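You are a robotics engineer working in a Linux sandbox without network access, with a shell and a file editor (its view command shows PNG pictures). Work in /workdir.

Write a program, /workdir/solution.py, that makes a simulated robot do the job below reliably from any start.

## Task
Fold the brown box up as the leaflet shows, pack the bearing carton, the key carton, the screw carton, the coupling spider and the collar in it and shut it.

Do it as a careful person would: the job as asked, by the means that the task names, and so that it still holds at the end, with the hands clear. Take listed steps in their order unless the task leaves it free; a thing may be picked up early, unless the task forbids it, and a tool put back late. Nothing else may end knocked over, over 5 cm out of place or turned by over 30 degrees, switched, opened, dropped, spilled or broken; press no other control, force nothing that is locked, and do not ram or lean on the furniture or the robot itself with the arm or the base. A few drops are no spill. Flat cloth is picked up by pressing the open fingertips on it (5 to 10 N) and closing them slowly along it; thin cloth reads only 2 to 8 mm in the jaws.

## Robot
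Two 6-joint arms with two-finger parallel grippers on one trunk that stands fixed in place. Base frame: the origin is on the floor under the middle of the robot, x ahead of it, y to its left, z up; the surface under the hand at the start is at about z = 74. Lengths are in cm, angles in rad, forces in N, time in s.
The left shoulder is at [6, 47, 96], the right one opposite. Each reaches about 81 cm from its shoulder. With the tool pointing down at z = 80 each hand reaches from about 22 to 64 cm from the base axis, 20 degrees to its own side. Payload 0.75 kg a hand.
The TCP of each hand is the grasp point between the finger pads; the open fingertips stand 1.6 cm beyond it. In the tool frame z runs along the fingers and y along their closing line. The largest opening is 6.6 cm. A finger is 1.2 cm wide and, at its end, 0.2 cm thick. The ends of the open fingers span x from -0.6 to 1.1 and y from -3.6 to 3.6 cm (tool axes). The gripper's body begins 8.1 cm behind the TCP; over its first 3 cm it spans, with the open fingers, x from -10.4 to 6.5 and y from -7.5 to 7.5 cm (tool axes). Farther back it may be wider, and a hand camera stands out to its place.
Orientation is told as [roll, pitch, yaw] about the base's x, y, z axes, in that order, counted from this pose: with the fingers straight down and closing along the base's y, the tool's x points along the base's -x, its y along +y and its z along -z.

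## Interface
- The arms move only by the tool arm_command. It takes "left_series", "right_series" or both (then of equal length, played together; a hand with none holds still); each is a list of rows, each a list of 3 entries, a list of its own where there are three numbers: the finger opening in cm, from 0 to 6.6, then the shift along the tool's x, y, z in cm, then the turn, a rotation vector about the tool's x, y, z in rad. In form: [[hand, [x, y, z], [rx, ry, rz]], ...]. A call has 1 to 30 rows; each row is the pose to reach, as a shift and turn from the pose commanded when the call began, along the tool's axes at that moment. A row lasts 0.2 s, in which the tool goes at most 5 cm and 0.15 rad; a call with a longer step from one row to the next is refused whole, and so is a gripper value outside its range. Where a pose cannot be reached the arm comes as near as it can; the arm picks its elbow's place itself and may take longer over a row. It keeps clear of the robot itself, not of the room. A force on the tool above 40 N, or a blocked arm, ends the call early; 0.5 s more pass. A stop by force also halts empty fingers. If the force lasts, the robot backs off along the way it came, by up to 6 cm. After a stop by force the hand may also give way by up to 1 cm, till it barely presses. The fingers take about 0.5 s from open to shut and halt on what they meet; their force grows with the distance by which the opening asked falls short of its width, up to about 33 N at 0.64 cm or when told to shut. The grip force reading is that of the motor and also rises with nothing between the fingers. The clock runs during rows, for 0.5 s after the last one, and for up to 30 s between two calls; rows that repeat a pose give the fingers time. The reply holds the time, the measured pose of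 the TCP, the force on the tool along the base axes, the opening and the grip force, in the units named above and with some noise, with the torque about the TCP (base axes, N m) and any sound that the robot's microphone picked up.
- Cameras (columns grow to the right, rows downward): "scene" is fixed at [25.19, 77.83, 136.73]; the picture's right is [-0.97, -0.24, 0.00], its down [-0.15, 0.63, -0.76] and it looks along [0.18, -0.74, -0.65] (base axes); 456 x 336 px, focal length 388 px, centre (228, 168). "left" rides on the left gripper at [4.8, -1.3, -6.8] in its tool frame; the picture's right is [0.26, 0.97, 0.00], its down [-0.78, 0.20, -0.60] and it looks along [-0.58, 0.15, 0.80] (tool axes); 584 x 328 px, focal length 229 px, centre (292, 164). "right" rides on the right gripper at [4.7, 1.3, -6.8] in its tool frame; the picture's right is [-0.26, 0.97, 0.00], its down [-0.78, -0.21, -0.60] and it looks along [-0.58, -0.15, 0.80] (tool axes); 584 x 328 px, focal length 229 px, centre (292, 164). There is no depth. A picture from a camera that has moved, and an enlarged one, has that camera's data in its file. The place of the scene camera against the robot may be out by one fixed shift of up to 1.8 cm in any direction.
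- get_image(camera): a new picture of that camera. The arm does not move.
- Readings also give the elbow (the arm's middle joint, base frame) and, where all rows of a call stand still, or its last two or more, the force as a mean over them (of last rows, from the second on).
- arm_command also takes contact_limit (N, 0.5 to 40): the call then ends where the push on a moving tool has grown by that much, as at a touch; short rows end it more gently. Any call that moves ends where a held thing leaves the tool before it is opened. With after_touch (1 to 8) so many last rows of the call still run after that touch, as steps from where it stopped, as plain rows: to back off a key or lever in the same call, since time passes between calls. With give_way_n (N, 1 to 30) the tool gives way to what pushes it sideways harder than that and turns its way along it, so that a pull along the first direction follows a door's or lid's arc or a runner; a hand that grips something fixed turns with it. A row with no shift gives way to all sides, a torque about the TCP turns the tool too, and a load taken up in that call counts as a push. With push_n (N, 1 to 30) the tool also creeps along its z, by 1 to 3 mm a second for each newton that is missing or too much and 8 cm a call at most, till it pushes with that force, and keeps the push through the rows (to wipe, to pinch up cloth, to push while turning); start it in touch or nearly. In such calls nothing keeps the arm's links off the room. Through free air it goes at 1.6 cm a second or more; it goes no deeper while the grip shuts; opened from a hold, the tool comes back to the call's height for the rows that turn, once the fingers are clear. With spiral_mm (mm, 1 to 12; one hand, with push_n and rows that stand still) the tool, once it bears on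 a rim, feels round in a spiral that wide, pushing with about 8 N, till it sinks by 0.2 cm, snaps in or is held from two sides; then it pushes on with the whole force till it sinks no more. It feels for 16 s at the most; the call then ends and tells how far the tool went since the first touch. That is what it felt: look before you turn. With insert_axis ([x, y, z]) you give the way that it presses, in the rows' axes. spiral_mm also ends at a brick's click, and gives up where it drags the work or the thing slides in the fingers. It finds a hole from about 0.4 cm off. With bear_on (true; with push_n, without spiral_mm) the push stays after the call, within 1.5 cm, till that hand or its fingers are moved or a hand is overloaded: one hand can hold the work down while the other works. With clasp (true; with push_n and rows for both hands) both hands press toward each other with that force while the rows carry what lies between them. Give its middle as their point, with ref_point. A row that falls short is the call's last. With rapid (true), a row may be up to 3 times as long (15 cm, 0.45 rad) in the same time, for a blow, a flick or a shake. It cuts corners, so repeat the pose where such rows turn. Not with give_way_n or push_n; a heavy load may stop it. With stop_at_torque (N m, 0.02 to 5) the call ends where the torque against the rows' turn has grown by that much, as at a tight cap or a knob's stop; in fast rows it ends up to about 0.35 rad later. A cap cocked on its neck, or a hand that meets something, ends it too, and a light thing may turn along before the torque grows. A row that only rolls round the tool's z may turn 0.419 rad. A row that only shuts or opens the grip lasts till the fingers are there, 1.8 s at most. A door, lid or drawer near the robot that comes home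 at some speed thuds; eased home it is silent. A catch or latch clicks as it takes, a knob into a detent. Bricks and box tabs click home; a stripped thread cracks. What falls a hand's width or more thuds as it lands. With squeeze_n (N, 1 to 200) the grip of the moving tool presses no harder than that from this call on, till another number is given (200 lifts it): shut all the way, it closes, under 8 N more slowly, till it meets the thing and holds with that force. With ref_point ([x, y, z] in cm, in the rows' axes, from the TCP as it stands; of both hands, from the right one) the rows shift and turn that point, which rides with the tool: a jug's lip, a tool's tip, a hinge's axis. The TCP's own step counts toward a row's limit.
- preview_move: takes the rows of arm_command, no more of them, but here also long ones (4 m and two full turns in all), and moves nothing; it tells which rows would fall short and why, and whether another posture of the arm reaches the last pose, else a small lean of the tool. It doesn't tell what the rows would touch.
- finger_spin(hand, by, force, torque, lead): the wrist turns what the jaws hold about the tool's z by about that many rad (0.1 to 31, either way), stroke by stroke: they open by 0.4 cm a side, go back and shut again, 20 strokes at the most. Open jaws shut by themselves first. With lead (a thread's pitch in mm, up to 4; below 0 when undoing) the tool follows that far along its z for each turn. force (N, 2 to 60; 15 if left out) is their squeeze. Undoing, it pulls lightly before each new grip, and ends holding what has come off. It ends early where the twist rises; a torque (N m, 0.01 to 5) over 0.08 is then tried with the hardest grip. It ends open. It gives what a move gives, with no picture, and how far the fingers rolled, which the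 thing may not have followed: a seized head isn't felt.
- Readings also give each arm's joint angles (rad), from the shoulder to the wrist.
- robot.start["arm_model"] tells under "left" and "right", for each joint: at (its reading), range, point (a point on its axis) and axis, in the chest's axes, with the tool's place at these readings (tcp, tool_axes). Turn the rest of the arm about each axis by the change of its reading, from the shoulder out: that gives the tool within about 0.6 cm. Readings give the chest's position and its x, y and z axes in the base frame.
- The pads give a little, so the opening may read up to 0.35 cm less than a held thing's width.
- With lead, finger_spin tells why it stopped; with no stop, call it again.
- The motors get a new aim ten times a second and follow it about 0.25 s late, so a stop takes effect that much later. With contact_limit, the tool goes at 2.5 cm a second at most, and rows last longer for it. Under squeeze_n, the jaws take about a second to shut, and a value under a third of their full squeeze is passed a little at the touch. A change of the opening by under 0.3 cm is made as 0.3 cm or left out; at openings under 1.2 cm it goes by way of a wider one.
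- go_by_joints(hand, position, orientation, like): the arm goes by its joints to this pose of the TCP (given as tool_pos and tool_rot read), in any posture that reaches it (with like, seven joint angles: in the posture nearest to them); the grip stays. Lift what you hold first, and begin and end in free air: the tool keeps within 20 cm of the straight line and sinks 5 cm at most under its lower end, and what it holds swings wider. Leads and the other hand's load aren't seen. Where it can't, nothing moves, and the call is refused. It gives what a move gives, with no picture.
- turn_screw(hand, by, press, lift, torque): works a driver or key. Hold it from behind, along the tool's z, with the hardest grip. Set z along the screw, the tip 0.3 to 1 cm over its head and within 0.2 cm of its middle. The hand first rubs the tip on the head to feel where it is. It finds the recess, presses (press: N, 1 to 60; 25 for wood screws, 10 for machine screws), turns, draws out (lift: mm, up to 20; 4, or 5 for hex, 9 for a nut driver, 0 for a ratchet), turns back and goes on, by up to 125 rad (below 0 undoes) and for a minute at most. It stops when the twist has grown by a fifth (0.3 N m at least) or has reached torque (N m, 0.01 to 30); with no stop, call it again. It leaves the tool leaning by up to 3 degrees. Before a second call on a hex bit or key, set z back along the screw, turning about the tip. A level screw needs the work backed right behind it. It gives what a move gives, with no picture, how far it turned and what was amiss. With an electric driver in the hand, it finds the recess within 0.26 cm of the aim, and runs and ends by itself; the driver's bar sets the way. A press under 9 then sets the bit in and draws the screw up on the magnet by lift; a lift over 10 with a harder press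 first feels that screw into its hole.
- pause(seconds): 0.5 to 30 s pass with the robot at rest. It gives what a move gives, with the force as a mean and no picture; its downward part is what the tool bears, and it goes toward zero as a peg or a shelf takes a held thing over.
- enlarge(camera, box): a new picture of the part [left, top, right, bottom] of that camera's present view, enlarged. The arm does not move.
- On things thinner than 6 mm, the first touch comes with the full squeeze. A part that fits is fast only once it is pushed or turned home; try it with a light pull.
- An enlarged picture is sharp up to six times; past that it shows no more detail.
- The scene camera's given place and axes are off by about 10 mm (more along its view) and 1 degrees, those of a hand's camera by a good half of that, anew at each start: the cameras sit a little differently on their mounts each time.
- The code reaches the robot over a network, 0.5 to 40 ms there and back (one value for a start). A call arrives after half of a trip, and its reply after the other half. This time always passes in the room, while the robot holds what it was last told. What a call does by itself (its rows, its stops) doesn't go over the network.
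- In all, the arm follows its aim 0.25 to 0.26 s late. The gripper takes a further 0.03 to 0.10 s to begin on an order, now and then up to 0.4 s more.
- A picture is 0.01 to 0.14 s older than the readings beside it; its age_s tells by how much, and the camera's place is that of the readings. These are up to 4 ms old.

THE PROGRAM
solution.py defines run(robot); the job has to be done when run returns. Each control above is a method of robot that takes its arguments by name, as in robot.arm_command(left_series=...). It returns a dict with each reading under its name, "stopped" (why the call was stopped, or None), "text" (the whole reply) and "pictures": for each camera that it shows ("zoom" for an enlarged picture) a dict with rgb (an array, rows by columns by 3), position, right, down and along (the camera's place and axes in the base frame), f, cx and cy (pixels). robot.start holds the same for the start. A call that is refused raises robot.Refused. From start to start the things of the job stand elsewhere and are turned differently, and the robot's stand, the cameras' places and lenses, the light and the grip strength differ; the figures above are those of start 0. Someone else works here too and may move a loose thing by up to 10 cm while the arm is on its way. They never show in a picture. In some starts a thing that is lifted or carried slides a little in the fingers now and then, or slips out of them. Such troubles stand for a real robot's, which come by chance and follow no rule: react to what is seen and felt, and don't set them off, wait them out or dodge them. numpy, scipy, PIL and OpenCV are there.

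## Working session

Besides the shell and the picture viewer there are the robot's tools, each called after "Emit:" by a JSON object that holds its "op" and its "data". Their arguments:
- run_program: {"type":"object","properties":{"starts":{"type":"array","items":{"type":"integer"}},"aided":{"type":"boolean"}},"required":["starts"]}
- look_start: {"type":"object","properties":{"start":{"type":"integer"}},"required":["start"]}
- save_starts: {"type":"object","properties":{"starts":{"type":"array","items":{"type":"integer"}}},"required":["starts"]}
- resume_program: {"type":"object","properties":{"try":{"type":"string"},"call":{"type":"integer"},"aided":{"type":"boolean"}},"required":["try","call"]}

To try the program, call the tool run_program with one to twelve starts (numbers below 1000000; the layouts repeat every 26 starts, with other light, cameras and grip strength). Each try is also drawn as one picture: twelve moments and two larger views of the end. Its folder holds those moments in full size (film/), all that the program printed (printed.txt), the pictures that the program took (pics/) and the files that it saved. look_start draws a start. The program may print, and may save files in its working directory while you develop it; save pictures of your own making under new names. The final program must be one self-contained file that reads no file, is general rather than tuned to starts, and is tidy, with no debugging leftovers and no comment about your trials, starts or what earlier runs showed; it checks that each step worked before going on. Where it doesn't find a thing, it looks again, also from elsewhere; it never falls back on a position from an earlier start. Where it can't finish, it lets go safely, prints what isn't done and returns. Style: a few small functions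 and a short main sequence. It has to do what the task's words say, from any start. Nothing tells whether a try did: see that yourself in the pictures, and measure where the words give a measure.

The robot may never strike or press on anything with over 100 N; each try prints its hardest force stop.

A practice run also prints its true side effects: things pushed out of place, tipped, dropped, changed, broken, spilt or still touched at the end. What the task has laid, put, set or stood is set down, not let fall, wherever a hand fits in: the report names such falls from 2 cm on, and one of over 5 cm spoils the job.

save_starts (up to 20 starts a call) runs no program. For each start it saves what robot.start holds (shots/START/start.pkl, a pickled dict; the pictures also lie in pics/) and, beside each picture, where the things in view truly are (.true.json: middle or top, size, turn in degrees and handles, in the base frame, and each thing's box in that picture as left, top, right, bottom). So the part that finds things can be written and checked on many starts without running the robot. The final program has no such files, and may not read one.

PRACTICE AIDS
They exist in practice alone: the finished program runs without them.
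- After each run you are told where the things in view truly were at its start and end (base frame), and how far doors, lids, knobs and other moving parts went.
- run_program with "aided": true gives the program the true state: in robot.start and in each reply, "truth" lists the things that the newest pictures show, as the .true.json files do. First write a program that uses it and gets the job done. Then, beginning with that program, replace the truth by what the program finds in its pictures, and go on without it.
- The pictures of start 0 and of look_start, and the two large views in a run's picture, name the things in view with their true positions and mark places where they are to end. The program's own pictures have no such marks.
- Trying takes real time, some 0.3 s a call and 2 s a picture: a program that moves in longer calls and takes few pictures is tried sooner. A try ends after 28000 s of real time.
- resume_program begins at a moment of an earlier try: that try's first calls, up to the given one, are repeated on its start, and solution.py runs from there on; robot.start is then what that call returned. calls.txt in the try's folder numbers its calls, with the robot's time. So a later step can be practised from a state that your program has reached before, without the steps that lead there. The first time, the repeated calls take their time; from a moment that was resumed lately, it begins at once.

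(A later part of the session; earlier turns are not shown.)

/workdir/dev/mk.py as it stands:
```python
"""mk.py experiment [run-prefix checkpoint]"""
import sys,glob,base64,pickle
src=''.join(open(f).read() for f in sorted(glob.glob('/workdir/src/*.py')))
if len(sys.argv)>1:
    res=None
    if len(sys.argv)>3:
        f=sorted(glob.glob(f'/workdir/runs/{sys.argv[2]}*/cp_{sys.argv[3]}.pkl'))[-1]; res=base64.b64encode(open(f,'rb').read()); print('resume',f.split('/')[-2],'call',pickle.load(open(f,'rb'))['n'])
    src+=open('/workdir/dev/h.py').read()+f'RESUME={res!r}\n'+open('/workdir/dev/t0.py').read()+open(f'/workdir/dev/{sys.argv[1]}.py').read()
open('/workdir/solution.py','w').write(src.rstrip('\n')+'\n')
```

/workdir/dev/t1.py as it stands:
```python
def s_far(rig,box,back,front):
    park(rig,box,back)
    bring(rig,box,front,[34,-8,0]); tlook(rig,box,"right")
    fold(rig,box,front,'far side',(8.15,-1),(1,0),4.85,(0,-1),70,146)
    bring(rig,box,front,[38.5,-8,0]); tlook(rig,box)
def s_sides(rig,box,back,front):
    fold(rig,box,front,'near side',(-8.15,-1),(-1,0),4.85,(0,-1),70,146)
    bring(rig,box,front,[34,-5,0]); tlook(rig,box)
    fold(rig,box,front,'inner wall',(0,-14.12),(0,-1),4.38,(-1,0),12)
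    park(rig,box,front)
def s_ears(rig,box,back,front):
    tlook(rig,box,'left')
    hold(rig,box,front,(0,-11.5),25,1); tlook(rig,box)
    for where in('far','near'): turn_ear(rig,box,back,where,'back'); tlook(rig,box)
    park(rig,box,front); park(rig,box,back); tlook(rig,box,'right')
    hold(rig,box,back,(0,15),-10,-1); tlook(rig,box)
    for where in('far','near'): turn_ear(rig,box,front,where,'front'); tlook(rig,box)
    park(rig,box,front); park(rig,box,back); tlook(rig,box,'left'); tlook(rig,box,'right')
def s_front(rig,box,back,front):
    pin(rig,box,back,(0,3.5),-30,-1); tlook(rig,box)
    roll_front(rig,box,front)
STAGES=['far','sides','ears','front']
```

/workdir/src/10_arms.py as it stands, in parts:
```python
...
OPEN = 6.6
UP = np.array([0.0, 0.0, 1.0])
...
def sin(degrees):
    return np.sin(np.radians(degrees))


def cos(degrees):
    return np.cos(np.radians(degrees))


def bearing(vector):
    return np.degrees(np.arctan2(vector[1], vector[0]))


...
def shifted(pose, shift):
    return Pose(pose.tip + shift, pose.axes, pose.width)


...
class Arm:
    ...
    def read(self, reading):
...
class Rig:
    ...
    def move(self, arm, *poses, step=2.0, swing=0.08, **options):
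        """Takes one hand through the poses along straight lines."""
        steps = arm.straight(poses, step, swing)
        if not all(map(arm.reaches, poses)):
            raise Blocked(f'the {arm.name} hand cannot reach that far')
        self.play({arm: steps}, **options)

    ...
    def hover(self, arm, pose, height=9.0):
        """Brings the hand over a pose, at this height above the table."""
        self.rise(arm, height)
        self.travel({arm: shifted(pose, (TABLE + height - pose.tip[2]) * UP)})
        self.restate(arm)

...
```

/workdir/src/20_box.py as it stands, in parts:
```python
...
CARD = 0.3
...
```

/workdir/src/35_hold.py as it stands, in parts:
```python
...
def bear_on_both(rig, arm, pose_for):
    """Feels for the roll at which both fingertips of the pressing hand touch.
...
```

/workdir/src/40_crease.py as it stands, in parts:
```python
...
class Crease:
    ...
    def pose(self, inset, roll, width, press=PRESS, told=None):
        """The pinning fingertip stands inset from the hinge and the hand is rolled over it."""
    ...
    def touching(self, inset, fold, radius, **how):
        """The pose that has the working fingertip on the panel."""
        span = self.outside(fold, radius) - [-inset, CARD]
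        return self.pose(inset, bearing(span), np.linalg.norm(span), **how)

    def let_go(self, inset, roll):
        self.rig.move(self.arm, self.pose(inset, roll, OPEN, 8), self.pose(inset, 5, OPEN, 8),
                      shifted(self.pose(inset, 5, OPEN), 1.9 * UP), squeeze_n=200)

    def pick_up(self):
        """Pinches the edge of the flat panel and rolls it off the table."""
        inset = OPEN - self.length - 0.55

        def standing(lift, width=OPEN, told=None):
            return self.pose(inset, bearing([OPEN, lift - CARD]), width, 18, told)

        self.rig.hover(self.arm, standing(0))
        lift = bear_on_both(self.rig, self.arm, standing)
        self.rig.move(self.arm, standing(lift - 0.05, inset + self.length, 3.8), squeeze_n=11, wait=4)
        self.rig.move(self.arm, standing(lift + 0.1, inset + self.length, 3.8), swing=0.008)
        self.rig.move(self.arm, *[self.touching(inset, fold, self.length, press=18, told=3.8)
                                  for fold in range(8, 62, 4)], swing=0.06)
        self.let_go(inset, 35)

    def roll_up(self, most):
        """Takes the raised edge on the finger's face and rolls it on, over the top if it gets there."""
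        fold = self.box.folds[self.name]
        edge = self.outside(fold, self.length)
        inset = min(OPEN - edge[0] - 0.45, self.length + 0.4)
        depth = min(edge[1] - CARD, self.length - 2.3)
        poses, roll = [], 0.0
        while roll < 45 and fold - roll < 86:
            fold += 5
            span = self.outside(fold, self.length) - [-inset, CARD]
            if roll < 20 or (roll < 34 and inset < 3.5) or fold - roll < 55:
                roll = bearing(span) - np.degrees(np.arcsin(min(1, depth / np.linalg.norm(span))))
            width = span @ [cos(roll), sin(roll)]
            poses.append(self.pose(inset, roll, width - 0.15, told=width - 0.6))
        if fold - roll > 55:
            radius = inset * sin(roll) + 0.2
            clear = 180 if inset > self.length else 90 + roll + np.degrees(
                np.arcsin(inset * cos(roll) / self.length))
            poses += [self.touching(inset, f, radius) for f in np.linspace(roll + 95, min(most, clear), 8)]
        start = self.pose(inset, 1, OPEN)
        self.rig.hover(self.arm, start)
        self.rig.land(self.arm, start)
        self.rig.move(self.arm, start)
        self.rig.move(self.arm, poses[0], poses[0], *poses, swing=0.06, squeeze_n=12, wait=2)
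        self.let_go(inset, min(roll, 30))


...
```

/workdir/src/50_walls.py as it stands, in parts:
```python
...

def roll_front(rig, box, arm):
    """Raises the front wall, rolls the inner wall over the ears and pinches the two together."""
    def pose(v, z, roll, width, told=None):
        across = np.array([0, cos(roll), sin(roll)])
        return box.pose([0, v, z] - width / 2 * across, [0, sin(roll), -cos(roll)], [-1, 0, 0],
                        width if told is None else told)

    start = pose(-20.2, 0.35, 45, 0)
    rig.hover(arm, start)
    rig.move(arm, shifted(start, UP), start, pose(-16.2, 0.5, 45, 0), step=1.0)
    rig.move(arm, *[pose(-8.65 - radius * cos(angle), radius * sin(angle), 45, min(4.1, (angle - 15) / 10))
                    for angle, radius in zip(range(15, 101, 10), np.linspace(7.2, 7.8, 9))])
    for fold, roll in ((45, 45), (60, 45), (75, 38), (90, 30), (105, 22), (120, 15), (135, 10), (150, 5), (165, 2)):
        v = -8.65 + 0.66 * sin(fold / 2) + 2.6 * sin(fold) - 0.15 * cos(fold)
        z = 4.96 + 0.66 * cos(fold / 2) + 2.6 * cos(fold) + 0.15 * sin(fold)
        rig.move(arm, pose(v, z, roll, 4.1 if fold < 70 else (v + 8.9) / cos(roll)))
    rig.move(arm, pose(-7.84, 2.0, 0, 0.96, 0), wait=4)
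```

Emit:
{"op": "resume_program", "data": {"try": "033_start17", "call": 61, "aided": true}}

```text
start 17: the program ran to its end; ended at 271 s after 116 calls; force stops 0; side effects: none; picture: runs/035_start17/film.png
truly, at the start (base frame, cm): brown box middle [34.8, 2.0, 74.1], turned 2.0 degrees; bearing carton middle [59.6, 17.3, 74.9], turned -93.0 degrees; brown box inside top [34.8, 2.2, 74.3], turned 2.0 degrees; key carton middle [54.4, 9.2, 74.9], turned -106.0 degrees; screw carton middle [57.0, -0.6, 75.0], turned 59.0 degrees; coupling spider middle [59.1, -12.1, 74.8], turned 162.0 degrees; collar middle [57.5, -25.2, 74.8], turned -1.0 degrees; brown box inner wall middle [35.5, -14.5, 74.1], turned to 0.0 degrees (shut 90.0, open 0.0); brown box wall top middle [35.4, -11.8, 74.1], turned to -0.0 degrees (shut 90.0, open 0.0); brown box front wall middle [35.2, -9.0, 74.1], turned to -0.0 degrees (shut 90.0, open 0.0); brown box left front ear middle [24.7, -9.7, 74.1], turned to -0.0 degrees (shut 90.0, open 0.0); brown box lid middle [33.8, 23.6, 74.1], turned to 0.0 degrees (shut 90.0, open 0.0); brown box back wall middle [34.3, 13.1, 74.1], turned to -0.0 degrees (shut 90.0, open 0.0); brown box right front ear middle [45.8, -8.7, 74.1], turned to -0.0 degrees (shut 90.0, open 0.0); brown box right lid wing middle [43.4, 24.4, 74.1], turned to 0.0 degrees (shut 90.0, open 0.0); brown box right back ear middle [44.8, 13.5, 74.1], turned to 0.0 degrees (shut 90.0, open 0.0)
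truly, at the end (base frame, cm): brown box middle [40.0, -11.0, 74.1], turned 1.0 degrees; bearing carton middle [59.6, 17.3, 74.9], turned -93.0 degrees; brown box inside top [40.0, -10.8, 74.3], turned 1.0 degrees; key carton middle [55.4, 9.1, 74.9], turned -98.0 degrees; screw carton middle [57.0, -0.6, 75.0], turned 59.0 degrees; coupling spider middle [59.1, -12.1, 74.8], turned 162.0 degrees; collar middle [57.5, -25.2, 74.8], turned -1.0 degrees; brown box lid flap middle [39.5, 20.7, 74.7], turned to 16.1 degrees (shut 90.0, open 0.0); brown box wall top middle [40.2, -24.8, 74.2], turned to -0.0 degrees (shut 90.0, open 0.0); brown box inner wall middle [40.2, -27.5, 74.2], turned to -0.0 degrees (shut 90.0, open 0.0); brown box front wall middle [40.1, -22.0, 74.2], turned to 0.1 degrees (shut 90.0, open 0.0); brown box right front ear middle [49.1, -22.1, 76.4], turned to -0.3 degrees (shut 90.0, open 0.0); brown box lid middle [39.7, 10.7, 74.1], turned to -0.0 degrees (shut 90.0, open 0.0); brown box left front ear middle [29.7, -22.4, 75.0], turned to 0.2 degrees (shut 90.0, open 0.0); brown box right lid wing middle [49.1, 11.1, 74.7], turned to 16.8 degrees (shut 90.0, open 0.0); brown box left lid wing middle [30.2, 10.8, 74.8], turned to 18.9 degrees (shut 90.0, open 0.0)
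truly, parts that move: brown box inner wall turns from 90 (shut) to 0 (open) degrees: 0 at the start, 0 to 0 on the way, -0 at the end; brown box wall top turns from 90 (shut) to 0 (open) degrees: -0 at the start, -0.1 to -0 on the way, -0 at the end; brown box front wall turns from 90 (shut) to 0 (open) degrees: -0 at the start, -0 to 0.4 on the way, 0.1 at the end; brown box left front ear turns from 90 (shut) to 0 (open) degrees: -0 at the start, -0 to 0.2 on the way, 0.2 at the end; brown box lid turns from 90 (shut) to 0 (open) degrees: 0 at the start, 0 to 0.1 on the way, -0 at the end; brown box back wall turns from 90 (shut) to 0 (open) degrees: -0 at the start, -0.1 to 0.1 on the way, -0 at the end; brown box right front ear turns from 90 (shut) to 0 (open) degrees: -0 at the start, -0.3 to -0 on the way, -0.3 at the end; brown box right lid wing turns from 90 (shut) to 0 (open) degrees: 0 at the start, 0 to 43.3 on the way, 16.8 at the end
```

```bash
cd /workdir; ./o "" 500
```

```text
69 drag r e[-0.5 0.4 -0.2] F[3 6 11] w6.58 g0 @37.9 -8.3 1.2
78 drag r e[-0.5 0.3 -0.2] F[-4 -3 16] w6.52 g0 @37.8 -8.8 0.9
87 drag r e[-0.3 0.1 -0.2] F[-4 -1 17] w6.52 g0 @38.1 -8.9 0.8
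CHECKPOINT far 88
near side s17 lift 0.01 trim 0.05 F 5 6 12
w5.24 g13 F15 | 5:5 dw-0.84 g14 F-10 -7 23 | 10:9 dw-0.85 g14 F-10 -6 22 | 15:14 dw-0.82 g14 F-10 -5 22 | 20:18 dw-0.82 g13 F-10 -5 21 | 25:22 dw-0.83 g15 F-10 -5 20 | 30:25 dw-1.32 g15 F-11 -4 21 | 35:28 dw-1.29 g14 F-12 -4 22 | 40:32 dw-1.23 g14 F-10 -5 22 | 50:41 dw-1.15 g14 F-12 -4 23 | 60:49 dw-0.99 g14 F-12 -6 23 rest 20.1
near wing s17 lift 0.09 trim 0.54 F 7 -7 9
w4.31 g11 F13 | 5:4 dw-1.77 g12 F-10 4 20 | 10:8 dw-1.77 g11 F-10 4 20 | 15:11 dw-1.74 g11 F-10 4 19 | 20:15 dw-1.73 g11 F-11 4 19 | 25:19 dw-1.68 g10 F-11 5 20 | 30:22 dw-1.65 g9 F-10 5 19 | 35:26 dw-1.61 g9 F-10 4 20 | 40:30 dw-1.56 g9 F-10 3 20 | 50:37 dw-1.40 g8 F-12 5 21 | 60:45 dw-1.32 g8 F-11 5 23 rest 18.9
flap s17 lift 0.08 trim 0.53 F 8 -5 11
w4.20 g10 F13 | 5:3 dw-1.85 g10 F-4 9 21 | 10:6 dw-1.86 g10 F-5 9 20 | 15:10 dw-1.83 g9 F-5 9 20 | 20:13 dw-1.79 g9 F-5 10 20 | 25:17 dw-1.77 g8 F-5 9 21 | 30:20 dw-1.73 g7 F-6 9 21 | 35:24 dw-1.69 g8 F-5 10 20 | 40:27 dw-1.61 g7 F-5 10 20 | 50:35 dw-1.48 g6 F-5 11 22 | 60:42 dw-1.30 g4 F-3 10 24 rest 16.1
far wing s17 lift -0.02 trim 0.42 F -6 2 24
w5.46 g17 F23 | 5:4 dw-0.62 g16 F13 -4 20 | 10:9 dw-0.63 g16 F12 -4 21 | 15:13 dw-0.62 g14 F12 -5 19 | 20:18 dw-0.61 g14 F10 -4 20 | 25:23 dw-0.62 g14 F9 -3 19 | 30:28 dw-0.61 g13 F12 -4 19 | 35:27 dw-1.41 g9 F10 -3 16 | 40:29 dw-1.58 g8 F10 -4 18 | 50:37 dw-1.46 g7 F10 -3 17 | 60:43 dw-1.32 g5 F9 -2 15 rest 16.8
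```

```bash
cd /workdir
python - <<'E'
s=open('src/40_crease.py').read()
a=s.index('    def let_go');b=s.index('    def roll_up')
s=s[:a]+'''    def let_go(self, inset, roll):
        self.rig.move(self.arm, self.pose(inset, roll, OPEN, 6), step=0.4, wait=0, squeeze_n=200)
        self.rig.move(self.arm, shifted(self.pose(inset, 5, OPEN), 1.2 * UP), swing=0.12, wait=0)

    def pick_up(self):
        """Pinches the edge of the flat panel and rolls it off the table."""
        inset = OPEN - self.length - 0.55

        def standing(lift, width=OPEN):
            return self.pose(inset, bearing([OPEN, lift - CARD]), width, 19)

        def pinching(pose):
            return pose._replace(width=self.length, push=self.box.axes @ (-19 * UP - 6 * self.outward))

        self.rig.hover(self.arm, standing(0))
        lift = bear_on_both(self.rig, self.arm, standing)
        self.rig.move(self.arm, pinching(standing(lift - 0.05, inset + self.length)), squeeze_n=16, wait=4)
        self.rig.move(self.arm, *[pinching(self.touching(inset, fold, self.length))
                                  for fold in range(4, 66, 4)], swing=0.06)
        self.let_go(inset, 35)

'''+s[b:]
s=s.replace("""        while roll < 45 and fold - roll < 86:""","""        while fold - roll < 86 and (roll < 42 or fold - roll > 42):""")
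s=s.replace("if roll < 20 or (roll < 34 and inset < 3.5) or fold - roll < 55:","if roll < 20 or (roll < 34 and inset < 3.5) or (roll < 42 and fold - roll < 55):")
open('src/40_crease.py','w').write(s)
E
python dev/mk.py t1 035 far
```

```text
resume 035_start17 call 88
```

Emit:
{"op": "resume_program", "data": {"try": "035_start17", "call": 88, "aided": true}}

```text
start 17: the program ran to its end; ended at 417 s after 137 calls; force stops 0; side effects: spares box is still touched; spares box inner is still touched; spares box right back ear is still touched; picture: runs/036_start17/film.png
truly, at the start (base frame, cm): brown box middle [34.8, 2.0, 74.1], turned 2.0 degrees; bearing carton middle [59.6, 17.3, 74.9], turned -93.0 degrees; brown box inside top [34.8, 2.2, 74.3], turned 2.0 degrees; key carton middle [54.4, 9.2, 74.9], turned -106.0 degrees; screw carton middle [57.0, -0.6, 75.0], turned 59.0 degrees; coupling spider middle [59.1, -12.1, 74.8], turned 162.0 degrees; collar middle [57.5, -25.2, 74.8], turned -1.0 degrees; brown box inner wall middle [35.5, -14.5, 74.1], turned to 0.0 degrees (shut 90.0, open 0.0); brown box wall top middle [35.4, -11.8, 74.1], turned to -0.0 degrees (shut 90.0, open 0.0); brown box front wall middle [35.2, -9.0, 74.1], turned to -0.0 degrees (shut 90.0, open 0.0); brown box left front ear middle [24.7, -9.7, 74.1], turned to -0.0 degrees (shut 90.0, open 0.0); brown box lid middle [33.8, 23.6, 74.1], turned to 0.0 degrees (shut 90.0, open 0.0); brown box back wall middle [34.3, 13.1, 74.1], turned to -0.0 degrees (shut 90.0, open 0.0); brown box right front ear middle [45.8, -8.7, 74.1], turned to -0.0 degrees (shut 90.0, open 0.0); brown box right lid wing middle [43.4, 24.4, 74.1], turned to 0.0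 degrees (shut 90.0, open 0.0); brown box right back ear middle [44.8, 13.5, 74.1], turned to 0.0 degrees (shut 90.0, open 0.0)
truly, at the end (base frame, cm): brown box middle [35.0, -3.5, 74.1], turned -2.0 degrees; bearing carton middle [59.6, 17.3, 74.9], turned -93.0 degrees; brown box inside top [35.0, -3.3, 74.3], turned -2.0 degrees; key carton middle [54.4, 9.2, 74.9], turned -106.0 degrees; screw carton middle [57.0, -0.6, 75.0], turned 59.0 degrees; coupling spider middle [59.1, -12.1, 74.8], turned 162.0 degrees; collar middle [57.5, -25.2, 74.8], turned -1.0 degrees; brown box wall top middle [34.7, -11.4, 79.2], turned to 23.3 degrees (shut 90.0, open 0.0); brown box inner wall middle [34.8, -8.9, 79.7], turned to 56.5 degrees (shut 90.0, open 0.0); brown box front wall middle [34.7, -11.9, 76.6], turned to 96.3 degrees (shut 90.0, open 0.0); brown box back wall middle [35.3, 7.6, 74.2], turned to 0.3 degrees (shut 90.0, open 0.0); brown box right back ear middle [41.4, 5.2, 77.1], turned to 78.8 degrees (shut 90.0, open 0.0); brown box right front ear middle [41.0, -10.5, 77.1], turned to 120.2 degrees (shut 90.0, open 0.0); brown box left front ear middle [28.4, -10.1, 77.1], turned to 121.2 degrees (shut 90.0, open 0.0); brown box left back ear middle [29.1, 5.4, 77.1], turned to 81.6 degrees (shut 90.0, open 0.0); brown box right side middle [43.7, -3.8, 76.5], turned to 76.1 degrees (shut 90.0, open 0.0)
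truly, parts that move: brown box inner wall turns from 90 (shut) to 0 (open) degrees: 0 at the start, 0 to 66.5 on the way, 56.5 at the end; brown box wall top turns from 90 (shut) to 0 (open) degrees: -0 at the start, -2.2 to 23.3 on the way, 23.3 at the end; brown box front wall turns from 90 (shut) to 0 (open) degrees: -0 at the start, -0.2 to 96.3 on the way, 96.3 at the end; brown box left front ear turns from 90 (shut) to 0 (open) degrees: -0 at the start, -6.6 to 156.2 on the way, 121.2 at the end; brown box lid turns from 90 (shut) to 0 (open) degrees: 0 at the start, -0.1 to 4.9 on the way, -0.1 at the end; brown box back wall turns from 90 (shut) to 0 (open) degrees: -0 at the start, -5.6 to 0.3 on the way, 0.3 at the end; brown box right front ear turns from 90 (shut) to 0 (open) degrees: -0 at the start, -0.9 to 154.9 on the way, 120.2 at the end; brown box right lid wing turns from 90 (shut) to 0 (open) degrees: 0 at the start, 0 to 0.3 on the way, 0.3 at the end
```

```bash
cd /workdir; ./o
```

```text
near side
100 pick_up r e[-0.4 -0.2 -0.3] F[-6 -1 15] w5.38 g12 @37.8 -9.1 0.3
101 pick_up r e[-0.4 -0.3 -0.7] F[-11 -6 22] w4.48 g0 ns=5
102 let_go r e[-0.0 -0.1 -0.2] F[4 4 2] w6.52 g0 @38.4 -9.0 0.7
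103 let_go r e[0.0 0.1 -0.0] F[3 4 -3] w6.61 g0 
112 pick_up r e[-0.1 -0.2 -0.3] F[-3 0 16] w5.52 g13 
113 pick_up r e[-0.3 -0.4 -0.6] F[-10 -8 24] w4.90 g2 ns=63
114 let_go r e[-0.0 -0.1 -0.3] F[4 5 2] w6.55 g0 ns=30 @38.9 -9.2 -0.3
115 let_go r e[-0.1 0.1 0.0] F[3 4 -4] w6.61 g0 
121 roll_up r e[-0.1 -0.2 -0.1] F[-3 -4 24] w6.55 g0 
122 roll_up r e[-0.8 -0.4 0.4] F[-6 -5 23] w2.55 g0 ns=115
123 roll_up r e[-0.3 -0.4 -0.1] F[-3 -3 23] w1.15 g1 nfe=-7 ns=138 nbe=-6
124 let_go r e[0.2 0.1 0.0] F[4 4 5] w6.52 g0 nfe=-2 ns=75 nbe=-2 @39.2 -8.9 0.0
125 let_go r e[-0.0 0.0 -0.0] F[4 4 -3] w6.58 g0 
134 drag r e[-0.1 -0.3 -0.2] F[-0 -1 8] w6.58 g0 @34.5 -5.4 -2.9
inner wall
146 pick_up r e[-0.2 -0.3 -0.4] F[-1 -5 8] w4.59 g6 @34.1 -5.1 -2.3
147 pick_up r e[-0.4 -0.0 -0.8] F[-4 -10 18] w4.45 g2 iw=40 wt=8 @34.2 -4.2 -1.4
148 let_go r e[-0.3 0.2 -0.5] F[3 6 -1] w6.55 g0 iw=15 wt=-0 @34.3 -3.8 -1.4
149 let_go r e[0.2 0.1 0.2] F[3 4 -3] w6.58 g0 
CHECKPOINT sides 151
162 turn_ear l e[-0.1 0.2 -0.4] F[6 -5 0] w0.22 g19 fs=88 @34.4 -3.8 -2.5
163 turn_ear l e[-0.4 -0.1 -0.4] F[-8 9 -0] w0.22 g19 fbe=156
164 turn_ear l e[-0.4 -0.1 -0.4] F[-8 8 -1] w0.22 g19 
165 turn_ear l e[-0.1 -0.1 -0.5] F[6 -8 -2] w2.55 g0 fbe=83 fs=73
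169 turn_ear l e[0.0 -0.0 0.0] F[-2 2 3] w0.20 g25 ns=90
170 turn_ear l e[-0.1 0.3 -0.1] F[-5 11 4] w0.20 g25 nbe=155
171 turn_ear l e[-0.1 0.3 -0.1] F[-5 11 4] w0.20 g25 
172 turn_ear l e[-0.0 -0.1 -0.1] F[5 -6 -3] w2.49 g0 ns=75 nbe=82
188 turn_ear r e[-0.1 -0.1 -0.2] F[2 1 -1] w0.20 g22 
189 turn_ear r e[-0.3 0.1 -0.1] F[-6 -5 1] w0.20 g22 ffe=155 fs=89
190 turn_ear r e[-0.3 0.1 -0.1] F[-6 -5 1] w0.20 g22 
191 turn_ear r e[-0.1 0.0 -0.1] F[5 5 -2] w2.46 g0 ffe=82 fs=73
195 turn_ear r e[0.2 0.0 0.0] F[-2 -3 2] w0.20 g22 
196 turn_ear r e[0.1 0.6 0.2] F[-0 2 -2] w0.25 g24 nfe=156 lid=5 bw=-6 ns=85
197 turn_ear r e[0.1 0.6 0.2] F[-1 2 -1] w0.25 g24 
198 turn_ear r e[0.0 0.1 0.1] F[3 5 -2] w2.52 g0 nfe=82 lid=1 bw=-1
CHECKPOINT ears 205
211 pin l e[-0.0 -0.1 -0.0] F[-3 4 22] w1.54 g0 ns=76
214 roll_front r e[0.5 -2.2 -0.6] F[-9 -22 10] w0.00 g20 iw=10 wt=-2
215 roll_front r e[0.4 -0.1 0.4] F[-4 -4 4] w3.98 g1 iw=44 wt=13 fw=67 @34.9 -3.4 -2.0
216 roll_front r e[0.4 0.1 0.5] F[-3 -3 5] w4.00 g1 fw=77 nfe=86 ffe=85
217 roll_front r e[0.4 0.2 0.6] F[-3 -2 7] w4.03 g2 iw=52 fw=80
218 roll_front r e[0.3 0.4 0.8] F[-0 -1 1] w4.03 g1 iw=55 fw=84 nfe=88 ffe=92
219 roll_front r e[0.3 0.7 1.1] F[-3 -2 7] w3.81 g2 iw=58 fw=88 nfe=93 ffe=98
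220 roll_front r e[0.2 1.1 1.4] F[-4 -4 15] w3.61 g3 iw=61 wt=11 fw=93 nfe=100 ffe=105 fbe=81
221 roll_front r e[0.2 1.3 1.9] F[-7 -6 20] w3.42 g5 iw=64
222 roll_front r e[0.3 1.5 2.3] F[-8 -7 24] w3.30 g12 ffe=108
223 roll_front r e[0.4 1.7 2.6] F[-7 -6 26] w2.63 g9 iw=66 fw=96 nfe=116 ffe=112 fs=76
224 roll_front r e[0.4 1.9 2.9] F[-7 -5 30] w2.13 g11 wt=13
225 roll_front r e[0.5 2.0 3.3] F[-10 -8 35] w0.00 g18 iw=56 wt=23 nfe=121 ffe=120
CHECKPOINT front 225
```

```bash
cd /workdir
python - <<'E'
s=open('src/50_walls.py').read()
a=s.index("    rig.move(arm, shifted(start, UP), start, pose(-16.2");b=s.index("    for fold, roll in")
s=s[:a]+'''    rig.move(arm, shifted(start, UP), start, step=1.5)
    for v, z in ((-17.5, 0.4), (-16.8, 1.6), (-15.3, 2.6), (-13, 3.2), (-9.4, 3.9)):
        rig.move(arm, pose(v, z, 45, 0), step=1.0)
    rig.move(arm, pose(-9.0, 7.9, 45, 4.1), step=1.0)
    rig.move(arm, pose(-7.6, 8.0, 45, 4.1), step=1.0)
'''+s[b:]
s=s.replace("2.6 * sin(fold)","2.7 * sin(fold)").replace("2.6 * cos(fold)","2.7 * cos(fold)")
open('src/50_walls.py','w').write(s)
E
python dev/mk.py t1 036 ears
```

```text
resume 036_start17 call 205
```

Emit:
{"op": "resume_program", "data": {"try": "036_start17", "call": 205, "aided": true}}

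```text
start 17: the program ran to its end; ended at 407 s after 14 calls; force stops 1, the hardest at 40 N; side effects: spares box is still touched; spares box roll is still touched; picture: runs/037_start17/film.png
truly, at the start (base frame, cm): brown box middle [34.8, 2.0, 74.1], turned 2.0 degrees; bearing carton middle [59.6, 17.3, 74.9], turned -93.0 degrees; brown box inside top [34.8, 2.2, 74.3], turned 2.0 degrees; key carton middle [54.4, 9.2, 74.9], turned -106.0 degrees; screw carton middle [57.0, -0.6, 75.0], turned 59.0 degrees; coupling spider middle [59.1, -12.1, 74.8], turned 162.0 degrees; collar middle [57.5, -25.2, 74.8], turned -1.0 degrees; brown box inner wall middle [35.5, -14.5, 74.1], turned to 0.0 degrees (shut 90.0, open 0.0); brown box wall top middle [35.4, -11.8, 74.1], turned to -0.0 degrees (shut 90.0, open 0.0); brown box front wall middle [35.2, -9.0, 74.1], turned to -0.0 degrees (shut 90.0, open 0.0); brown box left front ear middle [24.7, -9.7, 74.1], turned to -0.0 degrees (shut 90.0, open 0.0); brown box lid middle [33.8, 23.6, 74.1], turned to 0.0 degrees (shut 90.0, open 0.0); brown box back wall middle [34.3, 13.1, 74.1], turned to -0.0 degrees (shut 90.0, open 0.0); brown box right front ear middle [45.8, -8.7, 74.1], turned to -0.0 degrees (shut 90.0, open 0.0); brown box right lid wing middle [43.4, 24.4, 74.1], turned to 0.0 degrees (shut 90.0, open 0.0); brown box right back ear middle [44.8, 13.5, 74.1], turned to 0.0 degrees (shut 90.0, open 0.0)
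truly, at the end (base frame, cm): brown box middle [34.9, -3.5, 74.2], turned -1.0 degrees; bearing carton middle [59.6, 17.3, 74.9], turned -93.0 degrees; brown box inside top [34.9, -3.3, 74.3], turned -1.0 degrees; key carton middle [54.4, 9.2, 74.9], turned -106.0 degrees; screw carton middle [57.0, -0.6, 75.0], turned 59.0 degrees; coupling spider middle [59.1, -12.1, 74.8], turned 162.0 degrees; collar middle [57.5, -25.2, 74.8], turned -1.0 degrees; brown box wall top middle [34.8, -14.9, 78.6], turned to 5.3 degrees (shut 90.0, open 0.0); brown box inner wall middle [34.8, -15.2, 81.2], turned to 22.5 degrees (shut 90.0, open 0.0); brown box front wall middle [34.8, -13.5, 76.3], turned to 57.3 degrees (shut 90.0, open 0.0); brown box back wall middle [35.1, 7.6, 74.1], turned to 0.3 degrees (shut 90.0, open 0.0); brown box right back ear middle [41.5, 5.2, 77.3], turned to 80.9 degrees (shut 90.0, open 0.0); brown box right front ear middle [41.0, -12.3, 77.5], turned to 81.8 degrees (shut 90.0, open 0.0); brown box left front ear middle [28.9, -12.1, 77.3], turned to 82.5 degrees (shut 90.0, open 0.0); brown box left back ear middle [28.9, 5.3, 77.1], turned to 81.6 degrees (shut 90.0, open 0.0); brown box right side middle [43.9, -3.6, 76.5], turned to 70.2 degrees (shut 90.0, open 0.0)
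truly, parts that move: brown box inner wall turns from 90 (shut) to 0 (open) degrees: 0 at the start, 0 to 45.7 on the way, 22.5 at the end; brown box wall top turns from 90 (shut) to 0 (open) degrees: -0 at the start, -0.6 to 13.4 on the way, 5.3 at the end; brown box front wall turns from 90 (shut) to 0 (open) degrees: -0 at the start, -0.2 to 57.4 on the way, 57.3 at the end; brown box left front ear turns from 90 (shut) to 0 (open) degrees: -0 at the start, -6.6 to 156.2 on the way, 82.5 at the end; brown box lid turns from 90 (shut) to 0 (open) degrees: 0 at the start, -0.1 to 4.9 on the way, -0.1 at the end; brown box back wall turns from 90 (shut) to 0 (open) degrees: -0 at the start, -5.6 to 0.3 on the way, 0.3 at the end; brown box right front ear turns from 90 (shut) to 0 (open) degrees: -0 at the start, -0.9 to 154.9 on the way, 81.8 at the end; brown box right lid wing turns from 90 (shut) to 0 (open) degrees: 0 at the start, 0 to 0.3 on the way, 0.3 at the end
```

```bash
cd /workdir; ./o
```

```text
211 pin l e[-0.0 -0.0 -0.0] F[-3 4 23] w1.57 g1 ns=76
214 roll_front r e[0.2 0.0 0.1] F[-3 -1 3] w0.00 g20 
215 roll_front r e[0.2 -0.9 -0.2] F[-6 -12 6] w0.00 g20 iw=12
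216 roll_front r e[0.4 -1.2 -0.2] F[-4 -14 -1] w0.00 g20 iw=24 wt=2
217 roll_front r e[0.8 -0.6 0.2] F[-0 -7 -0] w0.00 g19 iw=46 wt=13
218 roll_front r e[0.7 -0.8 -0.0] F[-1 -7 -3] w0.00 g20 iw=36 wt=9 fw=25
219 roll_front r e[1.3 -1.7 0.6] F[0 1 1] w0.00 g20 iw=22 wt=5 fw=57 fs=70 @34.9 -3.5 -0.7 stopped in row 5 (right hand): the force on the tool passed its limit at 40 N (the readings are from after th
FAILED stopped in row 5 (right hand): the force on the tool passed its limit at 40 N (the readings are from after the stop); the commanded pose is now the measured one ['run', 'trial', 's_front', 'rol
```

```bash
cd /workdir; python - <<'E'
s=open('src/50_walls.py').read()
a=s.index("def roll_front");b=s.index("    for fold, roll in")
s=s[:a]+'''def at_front(box, v, z, roll, width, finger):
    """The hand rolled toward the front wall, with its inner (1) or outer (-1) fingertip at v, z."""
    across = np.array([0, cos(roll), sin(roll)])
    return box.pose([0, v, z] - finger * width / 2 * across, [0, sin(roll), -cos(roll)], [-1, 0, 0], width)


def raise_front(rig, box, arm):
    """Slides one finger under the lifted edge and swings the front wall up on it."""
    poses = [at_front(box, v, z, 45, OPEN, -1) for v, z in (
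        (-20.0, 0.3), (-18.2, 0.35), (-16.5, 2.0), (-14, 3.2), (-11, 3.8), (-8.8, 4.0))]
    rig.hover(arm, poses[0], 12)
    for p in poses:
        rig.move(arm, p, step=1.0)
    rig.move(arm, at_front(box, -13, 4, 45, OPEN, -1), at_front(box, -19, 8, 45, OPEN, -1))


def roll_front(rig, box, arm):
    """Rolls the inner wall over the ears and pinches it to the front wall."""
    def pose(v, z, roll, width, told=None):
        return at_front(box, v, z, roll, width, 1)._replace(width=width if told is None else told)

    poses = [pose(-8.65 - 8 * cos(angle), 8 * sin(angle), 45, 4.1) for angle in range(38, 101, 10)]
    rig.move(arm, pose(-19, 12, 45, 4.1), pose(-18, 5.5, 45, 4.1))
    rig.move(arm, *poses)
'''+s[b:]
open('src/50_walls.py','w').write(s)
E
sed -i 's/^    roll_front/    raise_front(rig,box,front); checkpoint(rig,box,"raised",stage="raised")\ndef s_front(rig,box,back,front):\n    roll_front/; 0,/def s_front/s//def s_raised/; s/,.front.\]/,"raised","front"]/' dev/t1.py; sed -i 's/; checkpoint(rig,box,"raised",stage="raised")//' dev/t1.py; tail -7 dev/t1.py; python dev/mk.py t1 036 ears; python dev/mock.py 17
```

```text
    park(rig,box,front); park(rig,box,back); tlook(rig,box,'left'); tlook(rig,box,'right')
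def s_raised(rig,box,back,front):
    pin(rig,box,back,(0,3.5),-30,-1); tlook(rig,box)
    raise_front(rig,box,front)
def s_front(rig,box,back,front):
    roll_front(rig,box,front)
STAGES=['far','sides','ears',"raised","front"]
resume 036_start17 call 205
CHECKPOINT raised 220
CHECKPOINT front 232
```

Emit:
{"op": "resume_program", "data": {"try": "036_start17", "call": 205, "aided": true}}

```text
start 17: the program ran to its end; ended at 407 s after 14 calls; force stops 1, the hardest at 43 N; side effects: spares box is still touched; spares box roll is still touched; picture: runs/038_start17/film.png
truly, at the start (base frame, cm): brown box middle [34.8, 2.0, 74.1], turned 2.0 degrees; bearing carton middle [59.6, 17.3, 74.9], turned -93.0 degrees; brown box inside top [34.8, 2.2, 74.3], turned 2.0 degrees; key carton middle [54.4, 9.2, 74.9], turned -106.0 degrees; screw carton middle [57.0, -0.6, 75.0], turned 59.0 degrees; coupling spider middle [59.1, -12.1, 74.8], turned 162.0 degrees; collar middle [57.5, -25.2, 74.8], turned -1.0 degrees; brown box inner wall middle [35.5, -14.5, 74.1], turned to 0.0 degrees (shut 90.0, open 0.0); brown box wall top middle [35.4, -11.8, 74.1], turned to -0.0 degrees (shut 90.0, open 0.0); brown box front wall middle [35.2, -9.0, 74.1], turned to -0.0 degrees (shut 90.0, open 0.0); brown box left front ear middle [24.7, -9.7, 74.1], turned to -0.0 degrees (shut 90.0, open 0.0); brown box lid middle [33.8, 23.6, 74.1], turned to 0.0 degrees (shut 90.0, open 0.0); brown box back wall middle [34.3, 13.1, 74.1], turned to -0.0 degrees (shut 90.0, open 0.0); brown box right front ear middle [45.8, -8.7, 74.1], turned to -0.0 degrees (shut 90.0, open 0.0); brown box right lid wing middle [43.4, 24.4, 74.1], turned to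 0.0 degrees (shut 90.0, open 0.0); brown box right back ear middle [44.8, 13.5, 74.1], turned to 0.0 degrees (shut 90.0, open 0.0)
truly, at the end (base frame, cm): brown box middle [35.0, -3.6, 74.3], turned -1.0 degrees; bearing carton middle [59.6, 17.3, 74.9], turned -93.0 degrees; brown box inside top [35.0, -3.4, 74.4], turned -1.0 degrees; key carton middle [54.4, 9.2, 74.9], turned -106.0 degrees; screw carton middle [57.0, -0.6, 75.0], turned 59.0 degrees; coupling spider middle [59.1, -12.1, 74.8], turned 162.0 degrees; collar middle [57.5, -25.2, 74.8], turned -1.0 degrees; brown box inner wall middle [34.9, -16.9, 80.6], turned to 16.7 degrees (shut 90.0, open 0.0); brown box wall top middle [34.9, -15.7, 78.2], turned to 0.0 degrees (shut 90.0, open 0.0); brown box front wall middle [34.9, -13.9, 76.2], turned to 47.7 degrees (shut 90.0, open 0.0); brown box back wall middle [35.1, 7.5, 74.1], turned to 0.7 degrees (shut 90.0, open 0.0); brown box right front ear middle [41.2, -12.4, 77.6], turned to 81.8 degrees (shut 90.0, open 0.0); brown box right back ear middle [41.5, 5.1, 77.3], turned to 81.1 degrees (shut 90.0, open 0.0); brown box left front ear middle [29.0, -12.2, 77.4], turned to 82.3 degrees (shut 90.0, open 0.0); brown box left back ear middle [28.9, 5.2, 77.1], turned to 81.6 degrees (shut 90.0, open 0.0); brown box right side middle [44.0, -3.7, 76.5], turned to 70.3 degrees (shut 90.0, open 0.0)
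truly, parts that move: brown box inner wall turns from 90 (shut) to 0 (open) degrees: 0 at the start, 0 to 25.8 on the way, 16.7 at the end; brown box wall top turns from 90 (shut) to 0 (open) degrees: -0 at the start, -0 to 7.1 on the way, 0 at the end; brown box front wall turns from 90 (shut) to 0 (open) degrees: -0 at the start, -0 to 48.1 on the way, 47.7 at the end; brown box left front ear turns from 90 (shut) to 0 (open) degrees: -0 at the start, -0 to 82.5 on the way, 82.3 at the end; brown box lid turns from 90 (shut) to 0 (open) degrees: 0 at the start, -0.1 to 0.3 on the way, -0.1 at the end; brown box back wall turns from 90 (shut) to 0 (open) degrees: -0 at the start, -0.4 to 0.7 on the way, 0.7 at the end; brown box right front ear turns from 90 (shut) to 0 (open) degrees: -0 at the start, -0 to 81.9 on the way, 81.8 at the end; brown box right lid wing turns from 90 (shut) to 0 (open) degrees: 0 at the start, 0 to 0.3 on the way, 0.3 at the end
```

```bash
cd /workdir; ./o
```

```text
211 pin l e[-0.0 -0.0 -0.0] F[-1 4 24] w1.54 g0 ns=76
214 raise_front r e[0.3 -0.1 0.1] F[-3 -1 3] w6.58 g0 
215 raise_front r e[0.2 0.1 0.1] F[-1 -1 2] w6.58 g0 
216 raise_front r e[0.2 -0.2 -0.0] F[-1 -2 -5] w6.61 g1 iw=21 wt=4 fw=6
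217 raise_front r e[0.3 -0.7 -0.3] F[0 -5 -4] w6.61 g0 iw=26 wt=7 fw=17
218 raise_front r e[0.7 -1.5 -0.3] F[-8 -18 10] w6.61 g0 iw=17 wt=3 fw=40
219 raise_front r e[1.6 -2.6 -0.2] F[2 1 -4] w6.61 g0 wt=0 fw=48 fs=70 @35.0 -3.6 -0.7 stopped in row 4 (right hand): the force on the tool passed its limit at 43 N (the readings are from after the st
FAILED stopped in row 4 (right hand): the force on the tool passed its limit at 43 N (the readings are from after the stop); the commanded pose is now the measured one ['run', 'trial', 's_raised', 'ra
```

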